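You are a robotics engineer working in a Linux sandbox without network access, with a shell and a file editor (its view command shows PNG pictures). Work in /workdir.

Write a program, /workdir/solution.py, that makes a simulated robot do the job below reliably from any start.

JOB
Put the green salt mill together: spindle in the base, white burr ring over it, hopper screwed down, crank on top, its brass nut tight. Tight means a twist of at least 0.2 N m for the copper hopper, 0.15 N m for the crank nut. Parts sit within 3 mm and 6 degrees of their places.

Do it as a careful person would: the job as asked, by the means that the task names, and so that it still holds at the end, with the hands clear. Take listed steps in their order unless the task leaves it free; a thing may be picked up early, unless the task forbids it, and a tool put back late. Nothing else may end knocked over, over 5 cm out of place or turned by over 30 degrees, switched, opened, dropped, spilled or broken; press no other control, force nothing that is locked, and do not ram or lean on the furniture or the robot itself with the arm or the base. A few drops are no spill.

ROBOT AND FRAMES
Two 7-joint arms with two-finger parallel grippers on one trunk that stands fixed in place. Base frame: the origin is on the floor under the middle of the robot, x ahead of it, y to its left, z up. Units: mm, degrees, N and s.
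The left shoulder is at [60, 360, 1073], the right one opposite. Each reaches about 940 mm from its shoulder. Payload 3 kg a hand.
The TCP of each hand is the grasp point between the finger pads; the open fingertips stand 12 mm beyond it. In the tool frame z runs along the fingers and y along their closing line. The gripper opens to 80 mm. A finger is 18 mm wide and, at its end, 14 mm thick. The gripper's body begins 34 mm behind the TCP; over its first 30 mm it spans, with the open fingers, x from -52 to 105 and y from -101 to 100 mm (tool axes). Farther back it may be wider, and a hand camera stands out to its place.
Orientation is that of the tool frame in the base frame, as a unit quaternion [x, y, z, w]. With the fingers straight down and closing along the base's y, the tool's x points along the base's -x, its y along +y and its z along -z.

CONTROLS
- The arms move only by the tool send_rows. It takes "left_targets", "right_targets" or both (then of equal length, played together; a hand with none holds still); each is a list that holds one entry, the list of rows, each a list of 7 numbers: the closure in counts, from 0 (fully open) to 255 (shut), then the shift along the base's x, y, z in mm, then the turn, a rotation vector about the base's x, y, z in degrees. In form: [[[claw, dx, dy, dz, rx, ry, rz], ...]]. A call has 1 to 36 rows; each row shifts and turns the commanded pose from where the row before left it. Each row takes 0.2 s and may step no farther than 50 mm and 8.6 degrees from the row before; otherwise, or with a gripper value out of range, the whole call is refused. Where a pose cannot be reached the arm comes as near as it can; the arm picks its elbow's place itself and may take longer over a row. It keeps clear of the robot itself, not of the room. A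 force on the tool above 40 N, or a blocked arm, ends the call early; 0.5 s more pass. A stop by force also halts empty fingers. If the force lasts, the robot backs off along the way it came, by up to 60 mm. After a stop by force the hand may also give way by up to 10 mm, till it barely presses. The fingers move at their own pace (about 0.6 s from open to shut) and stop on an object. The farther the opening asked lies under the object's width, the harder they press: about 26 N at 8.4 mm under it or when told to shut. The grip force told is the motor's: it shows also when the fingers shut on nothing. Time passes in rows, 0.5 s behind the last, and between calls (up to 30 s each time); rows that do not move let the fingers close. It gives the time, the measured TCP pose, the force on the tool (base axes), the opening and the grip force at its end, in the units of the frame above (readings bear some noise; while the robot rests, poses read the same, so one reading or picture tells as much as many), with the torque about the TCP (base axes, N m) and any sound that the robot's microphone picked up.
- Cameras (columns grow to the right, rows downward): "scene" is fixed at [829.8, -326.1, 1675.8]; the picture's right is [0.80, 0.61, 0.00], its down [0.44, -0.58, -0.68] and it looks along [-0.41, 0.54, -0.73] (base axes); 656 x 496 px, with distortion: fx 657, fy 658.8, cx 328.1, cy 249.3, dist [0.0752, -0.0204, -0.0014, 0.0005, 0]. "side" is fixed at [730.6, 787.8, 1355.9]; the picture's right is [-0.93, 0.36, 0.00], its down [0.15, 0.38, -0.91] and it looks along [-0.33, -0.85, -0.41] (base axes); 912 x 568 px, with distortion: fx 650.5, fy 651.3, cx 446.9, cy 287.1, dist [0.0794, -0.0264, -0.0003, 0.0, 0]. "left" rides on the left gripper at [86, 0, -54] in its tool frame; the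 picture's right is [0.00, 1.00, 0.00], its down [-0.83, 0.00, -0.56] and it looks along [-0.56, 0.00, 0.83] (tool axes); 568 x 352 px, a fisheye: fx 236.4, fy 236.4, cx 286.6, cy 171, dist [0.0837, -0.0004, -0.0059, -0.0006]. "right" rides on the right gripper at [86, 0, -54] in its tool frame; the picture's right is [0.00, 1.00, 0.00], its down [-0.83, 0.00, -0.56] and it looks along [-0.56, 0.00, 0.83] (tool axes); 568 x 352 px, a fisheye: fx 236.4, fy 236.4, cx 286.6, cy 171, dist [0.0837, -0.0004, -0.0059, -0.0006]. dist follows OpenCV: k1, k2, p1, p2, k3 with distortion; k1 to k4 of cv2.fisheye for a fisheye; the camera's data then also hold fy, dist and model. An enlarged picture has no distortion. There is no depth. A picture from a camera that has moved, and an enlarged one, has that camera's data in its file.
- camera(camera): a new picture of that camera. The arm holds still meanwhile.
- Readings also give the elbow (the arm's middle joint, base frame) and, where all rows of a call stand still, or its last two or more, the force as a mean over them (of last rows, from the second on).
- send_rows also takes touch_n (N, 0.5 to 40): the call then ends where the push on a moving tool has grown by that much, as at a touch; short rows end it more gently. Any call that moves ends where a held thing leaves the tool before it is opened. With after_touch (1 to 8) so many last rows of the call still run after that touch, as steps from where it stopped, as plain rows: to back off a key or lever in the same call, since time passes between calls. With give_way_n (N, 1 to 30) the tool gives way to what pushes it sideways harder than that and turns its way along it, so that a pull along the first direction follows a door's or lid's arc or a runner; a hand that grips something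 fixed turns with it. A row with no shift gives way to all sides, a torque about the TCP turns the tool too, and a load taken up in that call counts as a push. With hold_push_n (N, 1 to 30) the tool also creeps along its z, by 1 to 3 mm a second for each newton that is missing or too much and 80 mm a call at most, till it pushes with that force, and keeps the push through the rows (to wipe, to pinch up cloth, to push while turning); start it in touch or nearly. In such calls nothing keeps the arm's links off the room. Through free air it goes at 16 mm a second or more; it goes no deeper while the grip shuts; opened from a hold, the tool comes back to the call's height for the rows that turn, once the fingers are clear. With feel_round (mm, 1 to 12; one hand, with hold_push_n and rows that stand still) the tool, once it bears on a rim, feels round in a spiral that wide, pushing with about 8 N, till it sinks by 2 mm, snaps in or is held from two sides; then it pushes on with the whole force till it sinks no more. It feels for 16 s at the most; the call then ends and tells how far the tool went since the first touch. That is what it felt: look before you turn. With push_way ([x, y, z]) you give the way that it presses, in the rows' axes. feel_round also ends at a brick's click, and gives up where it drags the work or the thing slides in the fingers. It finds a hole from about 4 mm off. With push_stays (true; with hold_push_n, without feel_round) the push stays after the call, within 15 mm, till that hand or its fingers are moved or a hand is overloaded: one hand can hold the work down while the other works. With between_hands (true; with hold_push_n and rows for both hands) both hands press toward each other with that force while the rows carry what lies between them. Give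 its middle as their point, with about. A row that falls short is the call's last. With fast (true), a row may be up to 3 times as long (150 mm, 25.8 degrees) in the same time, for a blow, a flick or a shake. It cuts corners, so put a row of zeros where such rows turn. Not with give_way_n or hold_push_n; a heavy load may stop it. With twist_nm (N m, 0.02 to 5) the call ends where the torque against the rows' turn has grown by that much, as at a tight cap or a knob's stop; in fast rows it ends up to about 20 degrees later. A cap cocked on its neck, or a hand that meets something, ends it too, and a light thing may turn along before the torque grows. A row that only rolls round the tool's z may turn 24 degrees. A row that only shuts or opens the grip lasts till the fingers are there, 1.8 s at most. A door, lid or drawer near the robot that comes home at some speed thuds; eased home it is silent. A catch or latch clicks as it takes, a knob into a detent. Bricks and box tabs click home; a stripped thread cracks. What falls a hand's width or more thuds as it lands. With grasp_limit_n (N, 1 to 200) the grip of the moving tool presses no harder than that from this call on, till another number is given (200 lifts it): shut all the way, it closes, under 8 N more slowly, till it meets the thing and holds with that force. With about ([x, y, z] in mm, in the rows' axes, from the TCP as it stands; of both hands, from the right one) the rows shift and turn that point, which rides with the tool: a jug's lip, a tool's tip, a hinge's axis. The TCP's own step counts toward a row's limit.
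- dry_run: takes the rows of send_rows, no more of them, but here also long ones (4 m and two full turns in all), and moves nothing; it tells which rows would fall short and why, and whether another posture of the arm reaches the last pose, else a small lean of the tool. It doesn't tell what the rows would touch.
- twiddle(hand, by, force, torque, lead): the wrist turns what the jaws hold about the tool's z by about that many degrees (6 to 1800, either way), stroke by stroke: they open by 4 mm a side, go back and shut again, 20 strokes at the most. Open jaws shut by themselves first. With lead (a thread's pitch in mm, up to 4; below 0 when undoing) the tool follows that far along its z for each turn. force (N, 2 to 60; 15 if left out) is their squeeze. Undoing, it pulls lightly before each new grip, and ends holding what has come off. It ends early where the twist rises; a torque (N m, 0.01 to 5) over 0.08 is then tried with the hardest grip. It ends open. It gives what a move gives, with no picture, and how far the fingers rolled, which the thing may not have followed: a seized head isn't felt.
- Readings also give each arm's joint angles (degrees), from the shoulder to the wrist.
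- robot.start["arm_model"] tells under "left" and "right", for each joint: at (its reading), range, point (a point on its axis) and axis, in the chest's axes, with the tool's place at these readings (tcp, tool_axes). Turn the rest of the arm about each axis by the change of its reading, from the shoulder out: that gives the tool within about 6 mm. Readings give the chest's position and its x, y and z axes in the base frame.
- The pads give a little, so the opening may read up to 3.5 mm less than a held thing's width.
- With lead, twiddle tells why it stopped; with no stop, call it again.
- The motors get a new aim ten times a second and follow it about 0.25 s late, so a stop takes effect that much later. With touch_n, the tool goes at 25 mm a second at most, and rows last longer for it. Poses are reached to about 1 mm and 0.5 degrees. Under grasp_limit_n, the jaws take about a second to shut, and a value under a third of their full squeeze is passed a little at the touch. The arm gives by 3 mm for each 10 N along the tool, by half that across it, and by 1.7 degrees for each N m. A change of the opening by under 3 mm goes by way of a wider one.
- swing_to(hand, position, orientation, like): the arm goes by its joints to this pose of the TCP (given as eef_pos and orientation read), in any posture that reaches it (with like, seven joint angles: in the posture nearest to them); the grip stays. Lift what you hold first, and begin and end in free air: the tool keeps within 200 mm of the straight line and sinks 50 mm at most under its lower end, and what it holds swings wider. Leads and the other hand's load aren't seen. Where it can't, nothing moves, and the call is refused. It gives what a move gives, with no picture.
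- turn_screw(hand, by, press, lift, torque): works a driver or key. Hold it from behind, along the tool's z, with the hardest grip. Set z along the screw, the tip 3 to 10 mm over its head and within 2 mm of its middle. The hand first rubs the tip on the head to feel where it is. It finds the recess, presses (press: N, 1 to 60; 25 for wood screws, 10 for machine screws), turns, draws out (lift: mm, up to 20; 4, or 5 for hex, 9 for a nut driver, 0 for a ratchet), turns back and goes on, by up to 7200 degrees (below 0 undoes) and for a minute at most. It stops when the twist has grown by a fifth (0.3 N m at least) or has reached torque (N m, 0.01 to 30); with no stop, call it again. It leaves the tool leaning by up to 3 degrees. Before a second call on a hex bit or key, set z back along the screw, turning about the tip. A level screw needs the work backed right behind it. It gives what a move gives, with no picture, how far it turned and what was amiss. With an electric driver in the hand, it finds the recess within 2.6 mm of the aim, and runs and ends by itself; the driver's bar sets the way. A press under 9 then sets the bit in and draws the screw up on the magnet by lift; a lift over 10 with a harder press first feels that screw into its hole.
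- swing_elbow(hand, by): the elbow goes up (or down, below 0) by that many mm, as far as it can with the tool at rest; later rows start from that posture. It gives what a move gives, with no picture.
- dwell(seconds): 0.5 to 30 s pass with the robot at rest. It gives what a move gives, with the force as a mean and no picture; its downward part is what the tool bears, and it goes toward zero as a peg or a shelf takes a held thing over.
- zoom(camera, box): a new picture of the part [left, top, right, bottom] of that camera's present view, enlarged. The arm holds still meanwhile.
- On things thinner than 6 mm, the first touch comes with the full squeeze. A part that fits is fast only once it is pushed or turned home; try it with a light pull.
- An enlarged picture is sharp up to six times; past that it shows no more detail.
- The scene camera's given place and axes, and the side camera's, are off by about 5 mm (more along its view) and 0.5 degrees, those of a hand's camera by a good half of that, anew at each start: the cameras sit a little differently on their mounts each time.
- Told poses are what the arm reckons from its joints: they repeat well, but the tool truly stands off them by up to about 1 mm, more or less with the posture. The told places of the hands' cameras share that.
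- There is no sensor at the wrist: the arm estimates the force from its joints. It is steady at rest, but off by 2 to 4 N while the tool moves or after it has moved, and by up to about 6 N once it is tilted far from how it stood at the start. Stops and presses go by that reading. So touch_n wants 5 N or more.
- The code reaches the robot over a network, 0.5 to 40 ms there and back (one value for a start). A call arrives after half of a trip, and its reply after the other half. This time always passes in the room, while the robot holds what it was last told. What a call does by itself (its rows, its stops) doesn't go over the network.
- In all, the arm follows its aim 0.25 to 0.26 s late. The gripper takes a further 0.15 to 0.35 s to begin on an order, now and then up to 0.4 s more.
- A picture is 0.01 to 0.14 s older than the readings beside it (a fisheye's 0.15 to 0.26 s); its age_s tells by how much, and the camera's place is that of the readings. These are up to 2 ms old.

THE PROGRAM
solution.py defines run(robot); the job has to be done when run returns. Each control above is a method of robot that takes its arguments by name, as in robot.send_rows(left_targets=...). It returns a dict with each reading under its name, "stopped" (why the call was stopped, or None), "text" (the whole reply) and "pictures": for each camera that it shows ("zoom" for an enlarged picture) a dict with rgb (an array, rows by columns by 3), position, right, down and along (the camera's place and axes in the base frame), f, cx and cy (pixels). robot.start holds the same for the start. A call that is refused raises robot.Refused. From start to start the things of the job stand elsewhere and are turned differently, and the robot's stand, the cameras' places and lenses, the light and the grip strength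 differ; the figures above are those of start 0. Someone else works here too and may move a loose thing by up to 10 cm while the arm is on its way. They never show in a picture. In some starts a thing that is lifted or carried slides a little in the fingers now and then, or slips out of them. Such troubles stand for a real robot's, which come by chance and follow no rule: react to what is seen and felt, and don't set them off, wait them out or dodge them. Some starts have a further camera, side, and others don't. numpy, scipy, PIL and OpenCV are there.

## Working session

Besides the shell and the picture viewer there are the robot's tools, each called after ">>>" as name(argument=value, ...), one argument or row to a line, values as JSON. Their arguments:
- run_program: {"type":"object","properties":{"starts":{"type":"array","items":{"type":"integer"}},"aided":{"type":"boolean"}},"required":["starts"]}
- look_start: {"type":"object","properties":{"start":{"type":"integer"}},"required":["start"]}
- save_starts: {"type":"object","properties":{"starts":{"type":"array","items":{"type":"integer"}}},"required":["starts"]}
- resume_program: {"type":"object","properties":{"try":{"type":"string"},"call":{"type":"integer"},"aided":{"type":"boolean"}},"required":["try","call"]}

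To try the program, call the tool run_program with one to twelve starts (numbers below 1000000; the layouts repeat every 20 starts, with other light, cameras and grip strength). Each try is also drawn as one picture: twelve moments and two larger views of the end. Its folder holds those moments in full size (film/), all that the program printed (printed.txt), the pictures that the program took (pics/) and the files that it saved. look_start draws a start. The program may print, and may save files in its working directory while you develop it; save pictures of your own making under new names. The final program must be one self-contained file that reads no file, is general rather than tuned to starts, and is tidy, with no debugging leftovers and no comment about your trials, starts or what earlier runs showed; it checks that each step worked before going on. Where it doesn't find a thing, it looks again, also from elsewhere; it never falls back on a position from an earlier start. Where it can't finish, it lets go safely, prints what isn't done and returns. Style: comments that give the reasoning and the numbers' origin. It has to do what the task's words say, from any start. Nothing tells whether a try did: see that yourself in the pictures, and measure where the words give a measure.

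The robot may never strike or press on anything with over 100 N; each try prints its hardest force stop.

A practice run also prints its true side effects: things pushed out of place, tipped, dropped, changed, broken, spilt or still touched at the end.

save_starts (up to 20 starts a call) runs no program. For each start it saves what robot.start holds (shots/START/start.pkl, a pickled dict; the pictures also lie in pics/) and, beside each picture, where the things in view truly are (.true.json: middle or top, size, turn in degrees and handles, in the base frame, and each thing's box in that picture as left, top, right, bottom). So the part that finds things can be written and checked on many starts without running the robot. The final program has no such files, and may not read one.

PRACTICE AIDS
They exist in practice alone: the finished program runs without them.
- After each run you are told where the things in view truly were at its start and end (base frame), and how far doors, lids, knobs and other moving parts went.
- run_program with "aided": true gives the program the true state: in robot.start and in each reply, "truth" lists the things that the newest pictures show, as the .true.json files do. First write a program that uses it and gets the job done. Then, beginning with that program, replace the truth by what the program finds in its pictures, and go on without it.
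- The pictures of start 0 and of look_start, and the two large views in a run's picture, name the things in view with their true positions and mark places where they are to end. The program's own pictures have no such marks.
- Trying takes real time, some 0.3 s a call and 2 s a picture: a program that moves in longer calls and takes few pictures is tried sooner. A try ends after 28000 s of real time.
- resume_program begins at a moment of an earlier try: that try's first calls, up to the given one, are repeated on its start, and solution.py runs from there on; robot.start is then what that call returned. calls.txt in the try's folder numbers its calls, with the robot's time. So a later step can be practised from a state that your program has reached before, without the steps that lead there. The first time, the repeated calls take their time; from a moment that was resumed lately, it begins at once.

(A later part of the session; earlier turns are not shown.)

```bash
cd /workdir && grep -v "touch_n': 10\| review " runs/029_start0/log.txt | cut -c1-210 | tail -n +22
```

```text
[54.0 cpu 22] insert left
[58.8 cpu 22] see_held left
    truth [('spindle', [525.0, 153.0, 1066.0], -41.0, 0)]
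    fit#13 see_held SPINDLE [524.8, 153.0, 1008.2] ax[-0.1, 0.9] up yaw16.1 s=0.57 moved [0.1, -0.4, 0.2]
    fit#14 see_held SPINDLE [525.3, 153.0, 1007.3] ax[0.2, -0.2] up yaw16.1 s=0.60 moved [0.5, 0.1, -0.9]
    held [-0.3, 0.2, 89.3] ax[-0.2, -0.1] down yaw91.6
    fit#15 see_mill BASE [526.3, 154.2, 917.4] ax[0.0, 0.0] up yaw80.7 s=0.82 moved [0.6, 0.7, 0.6]
    [68.5] left send_rows {'touch_n': 6} -> [526.2, 154.8, 1049.3] yaw -72 tilt 0 w=11.8 gf=26.0 F=[0.3, -1.5, 1.2] Tz=0.28 | stopped in row 16 (left hand): the force on the tool changed by as much as was asked
[71.0 cpu 23] check_seat spindle
    truth [('spindle', [526.0, 154.0, 1018.0], -41.0, 0)]
    fit#16 see_mill BASE [525.9, 154.4, 916.8] ax[0.0, 0.0] up yaw80.7 s=0.81 moved [-0.5, 0.1, -0.6]
    fit#17 see_rider SPINDLE [525.9, 154.4, 959.7] ax[0.0, 0.0] up yaw16.0 s=0.62 moved [0.0, 0.0, -0.1]
    fit#18 see_rider SPINDLE [526.1, 153.1, 960.3] ax[-0.2, 0.9] up yaw16.0 s=0.68 moved [0.2, -1.3, 0.6]
[74.4 cpu 24] mount burr ring
[74.4 cpu 24] pick burr ring
[74.4 cpu 24] plan_grasp burr ring
    -> left [509.5, 4.6, 939.5] yaw -150 tilt -42
[82.6 cpu 26] plan_grasp burr ring
    -> left [511.8, 4.8, 939.4] yaw -150 tilt -42
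    fit#23 pick RING [514.3, 5.2, 918.1] ax[0.0, 0.0] up yaw-34.1 s=0.90 moved [0.4, -0.8, 1.4]
    [109.1] left send_rows {'touch_n': 7} -> [512.1, 4.1, 940.6] yaw -150 tilt 42 w=56.0 gf=0.0 F=[-0.5, -0.6, -0.4] Tz=0.18 | 
    [111.1] left send_rows {'grasp_limit_n': 200} -> [512.2, 4.1, 940.6] yaw -150 tilt 42 w=38.8 gf=25.6 F=[-0.7, -0.5, 0.2] Tz=0.2 | 
[112.2 cpu 27] insert left
[120.4 cpu 27] see_held left
    truth [('ring', [533.0, 138.0, 1110.0], 153.0, 1)]
    fit#24 see_held RING [532.6, 138.3, 1098.7] ax[0.0, 0.1] up yaw46.0 s=0.80 moved [-0.4, 1.1, -0.3]
    fit#25 see_held RING [532.9, 138.4, 1098.7] ax[-0.3, -0.2] up yaw46.0 s=0.86 moved [0.2, 0.2, 0.0]
    held [-12.5, 0.3, 19.3] ax[41.8, -0.3] down yaw69.9
    fit#26 see_mill BASE [526.1, 154.6, 917.5] ax[0.0, 0.0] up yaw80.7 s=0.61 moved [-0.2, -1.7, 0.8]
    [132.9] left send_rows {'touch_n': 6} -> [527.3, 151.2, 1003.4] yaw -70 tilt 42 w=38.5 gf=24.8 F=[-0.9, -0.3, 1.5] Tz=0.13 | stopped in row 10 (left hand): the force on the tool changed by as much as was as
[135.5 cpu 28] check_seat burr ring
    truth [('ring', [526.0, 154.0, 985.0], 153.0, 0)]
    fit#27 see_mill BASE [526.3, 154.1, 917.3] ax[0.0, 0.0] up yaw80.7 s=0.86 moved [0.2, -0.5, -0.2]
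    fit#28 see_rider RING [526.3, 154.1, 973.9] ax[0.0, 0.0] up yaw46.0 s=0.74 moved [0.0, 0.0, 0.6]
    fit#29 see_rider RING [525.9, 154.2, 974.1] ax[0.1, 0.0] up yaw46.0 s=0.90 moved [-0.3, 0.1, 0.2]
[141.7 cpu 29] mount hopper
[141.7 cpu 29] pick hopper
[141.7 cpu 29] plan_grasp hopper
    -> left [589.0, 11.8, 981.3] yaw -75 tilt -0
[147.6 cpu 29] plan_grasp hopper
    -> left [587.9, 10.8, 981.8] yaw -75 tilt -0
    fit#31 pick HOPPER [588.8, 10.4, 917.4] ax[0.0, 0.0] up yaw-25.8 s=0.85 moved [0.9, -0.4, 0.0]
    [171.1] left send_rows {'touch_n': 7} -> [589.0, 9.8, 981.7] yaw -75 tilt 0 w=71.0 gf=0.0 F=[-1.5, -0.4, 0.7] Tz=0.23 | 
    [173.1] left send_rows {'grasp_limit_n': 200} -> [588.8, 9.9, 981.7] yaw -75 tilt 0 w=55.5 gf=26.4 F=[-1.3, -0.9, 0.0] Tz=0.18 | 
[174.2 cpu 30] insert left
[180.4 cpu 30] see_held left
    truth [('hopper', [526.0, 154.0, 1137.0], 21.0, 0)]
    fit#32 see_held HOPPER [526.3, 154.0, 1099.8] ax[0.3, -0.5] up yaw-14.3 s=0.89 moved [0.0, -0.0, 0.3]
    fit#33 see_held HOPPER [526.2, 153.9, 1099.7] ax[0.3, -0.5] up yaw-14.3 s=0.89 moved [-0.1, -0.1, -0.0]
    held [0.1, -0.2, 64.1] ax[0.1, 0.3] down yaw130.9
    fit#34 see_mill MILL [526.1, 154.2, 917.4] ax[0.0, 0.0] up yaw0.0 s=0.86 moved [-0.2, 0.1, 0.0]
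    [194.0] left send_rows {'touch_n': 6} -> [526.9, 153.9, 1048.1] yaw -63 tilt 0 w=55.5 gf=25.7 F=[2.0, -0.4, -1.3] Tz=0.29 | stopped in row 23 (left hand): the force on the tool changed by as much as was ask
    truth [('hopper', [527.0, 154.0, 1021.0], 22.0, 0)]
    fit#35 see_mill MILL [525.8, 154.1, 916.9] ax[0.0, 0.0] up yaw0.0 s=0.73 moved [-0.2, -0.1, -0.5]
    fit#36 see_rider HOPPER [525.8, 154.1, 984.1] ax[0.0, 0.0] up yaw-14.0 s=0.71 moved [0.0, 0.0, 1.2]
    fit#37 see_rider HOPPER [525.9, 154.4, 984.0] ax[0.4, -0.1] up yaw-14.0 s=0.87 moved [0.1, 0.3, -0.1]
[200.0 cpu 33] screw_down left hopper
    [282.9] left twiddle {'hand': 'left', 'by': 1080, 'force': 15, 'torque': 0.3, 'lead': 2.0} -> [526.7, 154.3, 1047.9] yaw -213 tilt 0 w=70.5 gf=0.1 F=[-1.1, -0.4, 0.6] Tz=0.12 | fingers rolled: 1050.0 / stro
    truth [('hopper', [527.0, 154.0, 1015.0], 49.0, 0)]
    fit#38 see_rider HOPPER [525.9, 154.4, 978.1] ax[0.4, -0.1] up yaw-14.0 s=0.77 moved [0.0, 0.0, -5.9]
    fit#39 see_rider HOPPER [526.7, 154.5, 977.9] ax[-0.3, -0.1] up yaw-14.0 s=0.86 moved [0.8, 0.1, -0.2]
    [312.3] left twiddle {'hand': 'left', 'by': 1080, 'force': 15, 'torque': 0.3, 'lead': 2.0} -> [526.4, 154.4, 1047.7] yaw -96 tilt 0 w=70.8 gf=0.0 F=[-0.2, -0.6, 0.3] Tz=0.14 | fingers rolled: 118.0 / stroke
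    truth [('base', [526.0, 154.0, 953.0], -96.0, 0), ('hopper', [526.0, 154.0, 1015.0], -54.0, 0)]
    fit#40 see_rider HOPPER [526.7, 154.5, 977.5] ax[-0.3, -0.1] up yaw-14.0 s=0.84 moved [0.0, 0.0, -0.3]
    fit#41 see_rider HOPPER [526.1, 154.3, 977.3] ax[0.3, -0.3] up yaw-14.0 s=0.88 moved [-0.6, -0.2, -0.2]
    [317.0] left send_rows {'grasp_limit_n': 200} -> [526.4, 154.4, 1047.7] yaw -96 tilt 0 w=55.8 gf=26.2 F=[-1.2, -1.0, 0.4] Tz=0.16 | 
[319.9 cpu 35] check_seat hopper
    truth [('spindle', [525.0, 154.0, 1018.0], -48.0, 0), ('ring', [525.0, 154.0, 985.0], 146.0, 0)]
    fit#42 see_mill MILL [525.0, 154.7, 917.6] ax[0.0, 0.0] up yaw0.0 s=0.70 moved [-0.8, 0.6, 0.7]
    fit#43 see_rider HOPPER [525.4, 154.9, 978.0] ax[0.3, -0.3] up yaw-14.0 s=0.89 moved [0.0, 0.0, 0.1]
    fit#44 see_rider HOPPER [525.4, 154.6, 977.6] ax[0.2, -0.3] up yaw-14.0 s=0.89 moved [0.1, -0.3, -0.5]
[323.3 cpu 36] mount crank
[323.3 cpu 36] pick crank
[323.3 cpu 36] plan_grasp crank
    -> left [434.0, 218.9, 930.4] yaw -68 tilt -0
[329.6 cpu 37] plan_grasp crank
    -> left [434.0, 217.3, 931.2] yaw -68 tilt -0
    fit#47 pick CRANK [434.9, 216.7, 917.2] ax[0.0, 0.0] up yaw-88.4 s=0.86 moved [0.9, -0.6, -0.3]
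    [349.6] left send_rows {'touch_n': 7} -> [435.1, 216.4, 930.7] yaw -68 tilt 0 w=38.2 gf=0.1 F=[-1.0, -0.3, 1.4] Tz=0.09 | 
    [351.1] left send_rows {'grasp_limit_n': 200} -> [435.2, 216.4, 930.7] yaw -68 tilt 0 w=20.5 gf=25.5 F=[-0.7, -1.1, 1.3] Tz=0.05 | 
[352.2 cpu 38] insert left
    [354.6] left send_rows {} -> [434.4, 216.7, 1072.4] yaw -68 tilt 0 w=0.0 gf=19.9 F=[-1.9, 0.5, 0.4] Tz=0.1 | heard: thud, thud, thud / stopped in row 10 (left hand): the held thing left the tool; the comman
!! crank: the left arm was stopped: stopped in row 10 (left hand): the held thing left the tool; the commanded pose is now the measured one
[354.6 cpu 38] recover
[357.9 cpu 38] pick crank
[357.9 cpu 38] go_to_lookout
    truth [('crank', [242.0, -62.0, 19.0], 67.0, 0)]
    cand crank tilt 0: [(0.49, [666.0, 137.0])] 7.4s
    fit#48 search CRANK [663.4, 139.8, 917.6] ax[0.0, 0.0] up yaw-73.4 s=0.37 moved [-3.1, 2.9, 0.0]
[361.9 cpu 46] go_to_lookout
    cand crank tilt 0: [(0.51, [722.0, 295.0]), (0.5, [976.0, 429.0]), (0.49, [977.0, 452.0]), (0.48, [690.0, 294.0])] 9.2s
    fit#49 search CRANK [726.3, 296.7, 917.6] ax[0.0, 0.0] up yaw0.2 s=0.25 moved [4.6, 1.7, 0.0]
    fit#50 search CRANK [984.9, 432.1, 917.6] ax[0.0, 0.0] up yaw96.5 s=0.35 moved [8.8, 2.6, 0.0]
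    fit#51 search CRANK [977.0, 452.5, 917.6] ax[0.0, 0.0] up yaw80.7 s=0.31 moved [0.5, 0.2, 0.0]
[373.1 cpu 56] go_to_lookout
    cand crank tilt 0: [(0.48, [706.0, 22.0])] 8.6s
    fit#52 search CRANK [702.9, 18.7, 917.6] ax[0.0, 0.0] up yaw113.1 s=0.22 moved [-3.3, -3.3, 0.0]
[387.2 cpu 65] go_to_lookout
    cand crank tilt 0: [(0.56, [693.0, 438.0])] 7.1s
    fit#53 search CRANK [694.7, 438.1, 917.6] ax[0.0, 0.0] up yaw90.0 s=0.43 moved [1.7, 0.1, 0.0]
[400.8 cpu 72] go_to_lookout
    cand crank tilt 0: [] 7.3s
[415.1 cpu 80] go_to_lookout
    cand crank tilt 0: [] 8.1s
[431.1 cpu 88] go_to_lookout
    cand crank tilt 0: [(0.5, [121.0, -69.0]), (0.49, [689.0, 331.0]), (0.49, [485.0, -70.0]), (0.48, [761.0, 330.0])] 8.8s
    fit#54 search CRANK [119.5, -69.3, 917.6] ax[0.0, 0.0] up yaw11.2 s=0.47 moved [-1.6, -0.4, 0.0]
    fit#55 search CRANK [690.5, 328.4, 917.6] ax[0.0, 0.0] up yaw0.2 s=0.41 moved [1.7, -3.0, 0.0]
    fit#56 search CRANK [484.6, -66.4, 917.6] ax[0.0, 0.0] up yaw0.2 s=0.48 moved [-0.0, 3.8, 0.0]
[443.9 cpu 98] go_to_lookout
    cand crank tilt 0: [(0.52, [690.0, 323.0]), (0.46, [766.0, 310.0])] 7.6s
    fit#57 search CRANK [689.2, 322.3, 917.6] ax[0.0, 0.0] up yaw0.5 s=0.43 moved [-1.2, -0.5, 0.0]
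    fit#58 search CRANK [769.4, 312.0, 917.6] ax[0.0, 0.0] up yaw-3.3 s=0.39 moved [3.0, 2.2, 0.0]
!! crank: the crank is nowhere to be seen
[462.1 cpu 106] recover
[462.1 cpu 106] pick crank
[462.1 cpu 106] go_to_lookout
    cand crank tilt 0: [(0.48, [655.0, 135.0])] 6.8s
    fit#59 search CRANK [662.8, 140.7, 917.6] ax[0.0, 0.0] up yaw-75.7 s=0.31 moved [7.9, 5.5, 0.0]
[478.5 cpu 113] go_to_lookout
    cand crank tilt 0: [(0.54, [691.0, 294.0]), (0.48, [978.0, 452.0]), (0.47, [729.0, 295.0]), (0.45, [723.0, 283.0])] 8.9s
    fit#60 search CRANK [692.0, 296.7, 917.6] ax[0.0, 0.0] up yaw-0.7 s=0.36 moved [1.2, 2.5, 0.0]
    fit#61 search CRANK [970.4, 450.0, 917.6] ax[0.0, 0.0] up yaw88.4 s=0.25 moved [-7.7, -2.4, 0.0]
    fit#62 search CRANK [728.5, 295.7, 917.6] ax[0.0, 0.0] up yaw0.3 s=0.34 moved [-0.3, 1.1, 0.0]
[489.0 cpu 123] go_to_lookout
    cand crank tilt 0: [] 7.9s
[502.6 cpu 130] go_to_lookout
    cand crank tilt 0: [] 6.0s
[515.1 cpu 136] go_to_lookout
    cand crank tilt 0: [] 6.6s
[528.0 cpu 143] go_to_lookout
    cand crank tilt 0: [] 7.6s
[543.2 cpu 151] go_to_lookout
    cand crank tilt 0: [(0.57, [574.0, -67.0]), (0.53, [478.0, -60.0]), (0.51, [122.0, -69.0]), (0.51, [764.0, 331.0])] 8.9s
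    fit#63 search CRANK [574.3, -66.5, 917.6] ax[0.0, 0.0] up yaw-179.6 s=0.49 moved [0.3, 0.0, 0.0]
    fit#64 search CRANK [478.4, -66.6, 917.6] ax[0.0, 0.0] up yaw-1.1 s=0.43 moved [0.4, -6.6, 0.0]
    fit#65 search CRANK [119.8, -71.3, 917.6] ax[0.0, 0.0] up yaw12.0 s=0.47 moved [-2.0, -2.4, 0.0]
[555.4 cpu 160] go_to_lookout
    cand crank tilt 0: [(0.57, [691.0, 375.0]), (0.55, [766.0, 388.0]), (0.52, [769.0, 484.0]), (0.52, [690.0, 335.0])] 7.4s
    fit#66 search CRANK [689.1, 373.9, 917.6] ax[0.0, 0.0] up yaw-2.1 s=0.36 moved [-1.7, -1.1, 0.0]
    fit#67 search CRANK [768.3, 383.8, 917.6] ax[0.0, 0.0] up yaw178.4 s=0.40 moved [2.7, -3.8, 0.0]
    fit#68 search CRANK [767.1, 489.3, 917.6] ax[0.0, 0.0] up yaw179.7 s=0.31 moved [-1.7, 5.0, 0.0]
!! crank: the crank is nowhere to be seen
[573.5 cpu 169] recover
[573.5 cpu 169] pick crank
[573.5 cpu 169] go_to_lookout
    cand crank tilt 0: [(0.49, [655.0, 131.0])] 6.5s
    fit#69 search CRANK [661.3, 138.1, 917.6] ax[0.0, 0.0] up yaw-70.9 s=0.31 moved [6.1, 7.1, 0.0]
[589.8 cpu 175] go_to_lookout
    cand crank tilt 0: [(0.57, [691.0, 295.0]), (0.55, [972.0, 433.0]), (0.47, [970.0, 455.0]), (0.45, [727.0, 283.0])] 8.4s
    fit#70 search CRANK [695.9, 295.9, 917.6] ax[0.0, 0.0] up yaw0.1 s=0.38 moved [4.8, 1.2, 0.0]
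    fit#71 search CRANK [973.5, 433.7, 917.6] ax[0.0, 0.0] up yaw78.1 s=0.39 moved [1.1, 0.6, 0.0]
    fit#72 search CRANK [977.2, 457.7, 917.6] ax[0.0, 0.0] up yaw83.2 s=0.32 moved [6.7, 2.2, 0.0]
[600.1 cpu 185] go_to_lookout
    cand crank tilt 0: [(0.5, [664.0, 99.0])] 7.5s
    fit#73 search CRANK [668.3, 96.8, 917.6] ax[0.0, 0.0] up yaw-67.0 s=0.21 moved [4.1, -2.2, 0.0]
[613.1 cpu 192] go_to_lookout
    cand crank tilt 0: [(0.55, [694.0, 425.0])] 5.9s
    fit#74 search CRANK [693.2, 427.7, 917.6] ax[0.0, 0.0] up yaw90.1 s=0.45 moved [-0.3, 2.3, 0.0]
[625.7 cpu 198] go_to_lookout
    cand crank tilt 0: [] 6.9s
[638.7 cpu 205] go_to_lookout
    cand crank tilt 0: [] 7.9s
[654.2 cpu 213] go_to_lookout
    cand crank tilt 0: [(0.5, [489.0, -67.0]), (0.49, [689.0, 370.0]), (0.48, [121.0, -69.0]), (0.48, [690.0, 332.0])] 8.7s
    fit#75 search CRANK [488.8, -66.6, 917.6] ax[0.0, 0.0] up yaw0.2 s=0.48 moved [-0.1, 0.5, 0.0]
    fit#76 search CRANK [690.0, 368.2, 917.6] ax[0.0, 0.0] up yaw0.1 s=0.45 moved [0.8, -1.8, 0.0]
    fit#77 search CRANK [119.5, -71.1, 917.6] ax[0.0, 0.0] up yaw12.6 s=0.51 moved [-1.5, -2.3, 0.0]
[666.7 cpu 223] go_to_lookout
    cand crank tilt 0: [(0.52, [691.0, 335.0]), (0.5, [694.0, 377.0]), (0.48, [690.0, 476.0]), (0.47, [196.0, 148.0])] 8.6s
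    fit#78 search CRANK [690.2, 335.0, 917.6] ax[0.0, 0.0] up yaw-2.0 s=0.42 moved [-0.3, 0.3, 0.0]
    fit#79 search CRANK [689.2, 373.1, 917.6] ax[0.0, 0.0] up yaw-1.3 s=0.36 moved [-4.5, -3.5, 0.0]
    fit#80 search CRANK [690.8, 477.1, 917.6] ax[0.0, 0.0] up yaw-2.7 s=0.28 moved [1.0, 1.5, 0.0]
!! crank: the crank is nowhere to be seen
[684.7 cpu 232] recover
[684.7 cpu 232] pick crank
[684.7 cpu 232] go_to_lookout
    cand crank tilt 0: [] 6.4s
[702.2 cpu 239] go_to_lookout
    cand crank tilt 0: [(0.54, [695.0, 295.0]), (0.53, [974.0, 430.0]), (0.52, [729.0, 295.0]), (0.5, [976.0, 453.0])] 8.6s
    fit#81 search CRANK [696.0, 295.9, 917.6] ax[0.0, 0.0] up yaw0.2 s=0.40 moved [1.1, 1.2, 0.0]
    fit#82 search CRANK [982.3, 432.6, 917.6] ax[0.0, 0.0] up yaw93.2 s=0.33 moved [8.5, 2.6, 0.0]
    fit#83 search CRANK [725.8, 295.6, 917.6] ax[0.0, 0.0] up yaw0.7 s=0.37 moved [-3.4, 0.9, 0.0]
[712.0 cpu 248] go_to_lookout
    cand crank tilt 0: [] 7.4s
[725.2 cpu 255] go_to_lookout
    cand crank tilt 0: [] 5.6s
[737.2 cpu 261] go_to_lookout
    cand crank tilt 0: [] 6.5s
[749.7 cpu 268] go_to_lookout
    cand crank tilt 0: [] 7.3s
[764.8 cpu 275] go_to_lookout
    cand crank tilt 0: [(0.5, [485.0, -61.0]), (0.49, [761.0, 331.0]), (0.48, [791.0, 302.0]), (0.48, [689.0, 369.0])] 7.9s
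    fit#84 search CRANK [486.5, -66.5, 917.6] ax[0.0, 0.0] up yaw0.3 s=0.48 moved [1.4, -5.6, 0.0]
    fit#85 search CRANK [762.1, 328.5, 917.6] ax[0.0, 0.0] up yaw0.3 s=0.43 moved [1.4, -2.7, 0.0]
    fit#86 search CRANK [792.0, 303.0, 917.6] ax[0.0, 0.0] up yaw0.1 s=0.41 moved [0.7, 1.4, 0.0]
[776.6 cpu 284] go_to_lookout
    cand crank tilt 0: [(0.51, [691.0, 322.0]), (0.5, [690.0, 426.0]), (0.46, [786.0, 310.0])] 8.0s
    fit#87 search CRANK [689.4, 321.3, 917.6] ax[0.0, 0.0] up yaw1.1 s=0.40 moved [-1.3, -1.1, 0.0]
    fit#88 search CRANK [688.7, 425.2, 917.6] ax[0.0, 0.0] up yaw-1.7 s=0.35 moved [-1.6, -0.5, 0.0]
    fit#89 search CRANK [791.7, 315.8, 917.6] ax[0.0, 0.0] up yaw-5.5 s=0.46 moved [5.6, 6.1, 0.0]
!! crank: the crank is nowhere to be seen
[793.8 cpu 292] recover
[793.8 cpu 292] pick crank
[793.8 cpu 292] go_to_lookout
    cand crank tilt 0: [] 6.9s
[810.9 cpu 299] go_to_lookout
    cand crank tilt 0: [(0.52, [693.0, 295.0]), (0.49, [977.0, 452.0]), (0.45, [729.0, 295.0]), (0.45, [725.0, 283.0])] 8.0s
    fit#90 search CRANK [697.4, 295.8, 917.6] ax[0.0, 0.0] up yaw0.5 s=0.37 moved [4.0, 1.2, 0.0]
    fit#91 search CRANK [976.7, 451.7, 917.6] ax[0.0, 0.0] up yaw80.3 s=0.30 moved [0.1, -0.0, 0.0]
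    fit#92 search CRANK [728.1, 296.1, 917.6] ax[0.0, 0.0] up yaw-0.1 s=0.38 moved [-1.2, 1.6, 0.0]
[821.2 cpu 308] go_to_lookout
    cand crank tilt 0: [] 7.2s
[833.6 cpu 315] go_to_lookout
    cand crank tilt 0: [(0.49, [677.0, 84.0])] 5.9s
    fit#93 search CRANK [674.6, 86.6, 917.6] ax[0.0, 0.0] up yaw86.2 s=0.33 moved [-2.3, 2.4, 0.0]
[845.4 cpu 321] go_to_lookout
    cand crank tilt 0: [] 7.2s
[858.5 cpu 329] go_to_lookout
    cand crank tilt 0: [] 7.5s
[874.3 cpu 336] go_to_lookout
    cand crank tilt 0: [(0.56, [499.0, -70.0]), (0.56, [484.0, -67.0]), (0.5, [690.0, 370.0]), (0.48, [689.0, 331.0])] 8.5s
    fit#94 search CRANK [498.7, -71.1, 917.6] ax[0.0, 0.0] up yaw4.5 s=0.35 moved [-0.3, -1.3, 0.0]
    fit#95 search CRANK [483.8, -66.5, 917.6] ax[0.0, 0.0] up yaw0.5 s=0.48 moved [-0.2, 0.3, 0.0]
    fit#96 search CRANK [689.9, 368.3, 917.6] ax[0.0, 0.0] up yaw0.1 s=0.44 moved [0.2, -1.8, 0.0]
[886.5 cpu 345] go_to_lookout
    cand crank tilt 0: [(0.54, [690.0, 323.0]), (0.52, [691.0, 339.0]), (0.46, [195.0, 149.0])] 8.0s
    fit#97 search CRANK [690.0, 322.6, 917.6] ax[0.0, 0.0] up yaw0.4 s=0.47 moved [-0.2, -0.4, 0.0]
    fit#98 search CRANK [689.0, 336.0, 917.6] ax[0.0, 0.0] up yaw-2.4 s=0.37 moved [-2.2, -2.9, 0.0]
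    fit#99 search CRANK [200.1, 148.9, 917.6] ax[0.0, 0.0] up yaw168.9 s=0.33 moved [5.0, -0.1, 0.0]
!! crank: the crank is nowhere to be seen
[904.3 cpu 354] recover
[904.3 cpu 354] pick crank
[904.3 cpu 354] go_to_lookout
    cand crank tilt 0: [(0.5, [651.0, 128.0])] 7.0s
    fit#100 search CRANK [653.2, 129.0, 917.6] ax[0.0, 0.0] up yaw-64.7 s=0.31 moved [1.9, 0.6, 0.0]
[921.3 cpu 361] go_to_lookout
    cand crank tilt 0: [(0.54, [691.0, 295.0]), (0.5, [976.0, 451.0]), (0.49, [729.0, 295.0]), (0.46, [695.0, 305.0])] 9.3s
    fit#101 search CRANK [697.3, 295.8, 917.6] ax[0.0, 0.0] up yaw0.1 s=0.41 moved [5.8, 1.1, 0.0]
    fit#102 search CRANK [983.4, 453.6, 917.6] ax[0.0, 0.0] up yaw91.5 s=0.27 moved [7.1, 2.1, 0.0]
    fit#103 search CRANK [728.9, 296.7, 917.6] ax[0.0, 0.0] up yaw-0.1 s=0.28 moved [-0.0, 1.4, 0.0]
[932.0 cpu 372] go_to_lookout
    cand crank tilt 0: [] 7.8s
[946.0 cpu 379] go_to_lookout
    cand crank tilt 0: [] 5.9s
[958.5 cpu 385] go_to_lookout
    cand crank tilt 0: [] 7.0s
[971.4 cpu 392] go_to_lookout
    cand crank tilt 0: [] 7.7s
[986.9 cpu 400] go_to_lookout
    cand crank tilt 0: [(0.55, [497.0, -70.0]), (0.52, [689.0, 370.0]), (0.5, [756.0, 331.0]), (0.49, [119.0, -70.0])] 7.8s
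    fit#104 search CRANK [496.5, -67.4, 917.6] ax[0.0, 0.0] up yaw1.0 s=0.43 moved [-0.2, 2.2, 0.0]
    fit#105 search CRANK [689.9, 368.1, 917.6] ax[0.0, 0.0] up yaw0.0 s=0.45 moved [0.5, -1.8, 0.0]
    fit#106 search CRANK [762.7, 328.4, 917.6] ax[0.0, 0.0] up yaw0.3 s=0.42 moved [6.4, -2.1, 0.0]
[999.3 cpu 409] go_to_lookout
    cand crank tilt 0: [(0.57, [691.0, 376.0]), (0.57, [765.0, 388.0]), (0.54, [769.0, 484.0]), (0.52, [690.0, 336.0])] 7.3s
    fit#107 search CRANK [688.7, 371.5, 917.6] ax[0.0, 0.0] up yaw2.0 s=0.34 moved [-1.8, -4.1, 0.0]
    fit#108 search CRANK [767.3, 386.5, 917.6] ax[0.0, 0.0] up yaw-178.8 s=0.39 moved [1.9, -1.1, 0.0]
    fit#109 search CRANK [767.2, 487.3, 917.6] ax[0.0, 0.0] up yaw179.9 s=0.32 moved [-2.2, 3.4, 0.0]
!! crank: the crank is nowhere to be seen
[1016.3 cpu 417] recover
[1016.3 cpu 417] pick crank
[1016.3 cpu 417] go_to_lookout
    cand crank tilt 0: [(0.49, [665.0, 137.0])] 6.6s
    fit#110 search CRANK [665.1, 133.2, 917.6] ax[0.0, 0.0] up yaw-73.1 s=0.32 moved [0.1, -3.5, 0.0]
[1032.6 cpu 424] go_to_lookout
    cand crank tilt 0: [(0.55, [690.0, 295.0]), (0.51, [759.0, 295.0]), (0.49, [729.0, 295.0]), (0.45, [969.0, 454.0])] 8.6s
    fit#111 search CRANK [695.9, 296.0, 917.6] ax[0.0, 0.0] up yaw-0.1 s=0.39 moved [6.0, 1.1, 0.0]
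    fit#112 search CRANK [754.1, 296.0, 917.6] ax[0.0, 0.0] up yaw-0.1 s=0.36 moved [-5.3, 0.8, 0.0]
    fit#113 search CRANK [730.6, 297.2, 917.6] ax[0.0, 0.0] up yaw-1.1 s=0.35 moved [1.6, 2.4, 0.0]
[1042.9 cpu 433] go_to_lookout
    cand crank tilt 0: [] 8.2s
[1056.2 cpu 441] go_to_lookout
    cand crank tilt 0: [(0.58, [695.0, 426.0])] 6.1s
    fit#114 search CRANK [693.0, 429.6, 917.6] ax[0.0, 0.0] up yaw88.8 s=0.49 moved [-1.6, 3.6, 0.0]
[1069.1 cpu 448] go_to_lookout
    cand crank tilt 0: [] 7.2s
[1082.4 cpu 455] go_to_lookout
    cand crank tilt 0: [] 8.1s
[1098.2 cpu 463] go_to_lookout
    cand crank tilt 0: [(0.53, [481.0, -59.0]), (0.49, [689.0, 370.0]), (0.48, [121.0, -68.0]), (0.48, [785.0, 303.0])] 8.5s
    fit#115 search CRANK [481.5, -66.6, 917.6] ax[0.0, 0.0] up yaw0.4 s=0.41 moved [0.2, -7.8, 0.0]
    fit#116 search CRANK [690.0, 368.3, 917.6] ax[0.0, 0.0] up yaw0.1 s=0.45 moved [1.3, -2.0, 0.0]
    fit#117 search CRANK [119.5, -70.3, 917.6] ax[0.0, 0.0] up yaw11.9 s=0.47 moved [-1.5, -1.9, 0.0]
[1111.0 cpu 472] go_to_lookout
    cand crank tilt 0: [(0.56, [767.0, 383.0]), (0.5, [695.0, 322.0]), (0.49, [690.0, 335.0]), (0.46, [196.0, 149.0])] 8.0s
    fit#118 search CRANK [767.4, 386.1, 917.6] ax[0.0, 0.0] up yaw-178.8 s=0.38 moved [0.4, 3.4, 0.0]
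    fit#119 search CRANK [691.5, 321.6, 917.6] ax[0.0, 0.0] up yaw0.7 s=0.41 moved [-3.4, -0.2, 0.0]
    fit#120 search CRANK [687.8, 334.0, 917.6] ax[0.0, 0.0] up yaw0.6 s=0.40 moved [-2.3, -0.7, 0.0]
!! crank: the crank is nowhere to be seen
[1128.9 cpu 481] recover
!! Gave up: the crank could not be mounted. Not done: crank, nut
```

```bash
cd /workdir && wc -l src/*.py dev2.py && cat build.sh
```

```text
   11 src/0_head.py
  192 src/1_geometry.py
  136 src/2_shapes.py
  277 src/3_vision.py
  208 src/4_arm.py
  133 src/5_table.py
  586 src/6_job.py
   67 dev2.py
 1610 total
#!/bin/bash
cd /workdir; cat src/*.py "$@" > solution.py; cat src/*.py > lib.py
```

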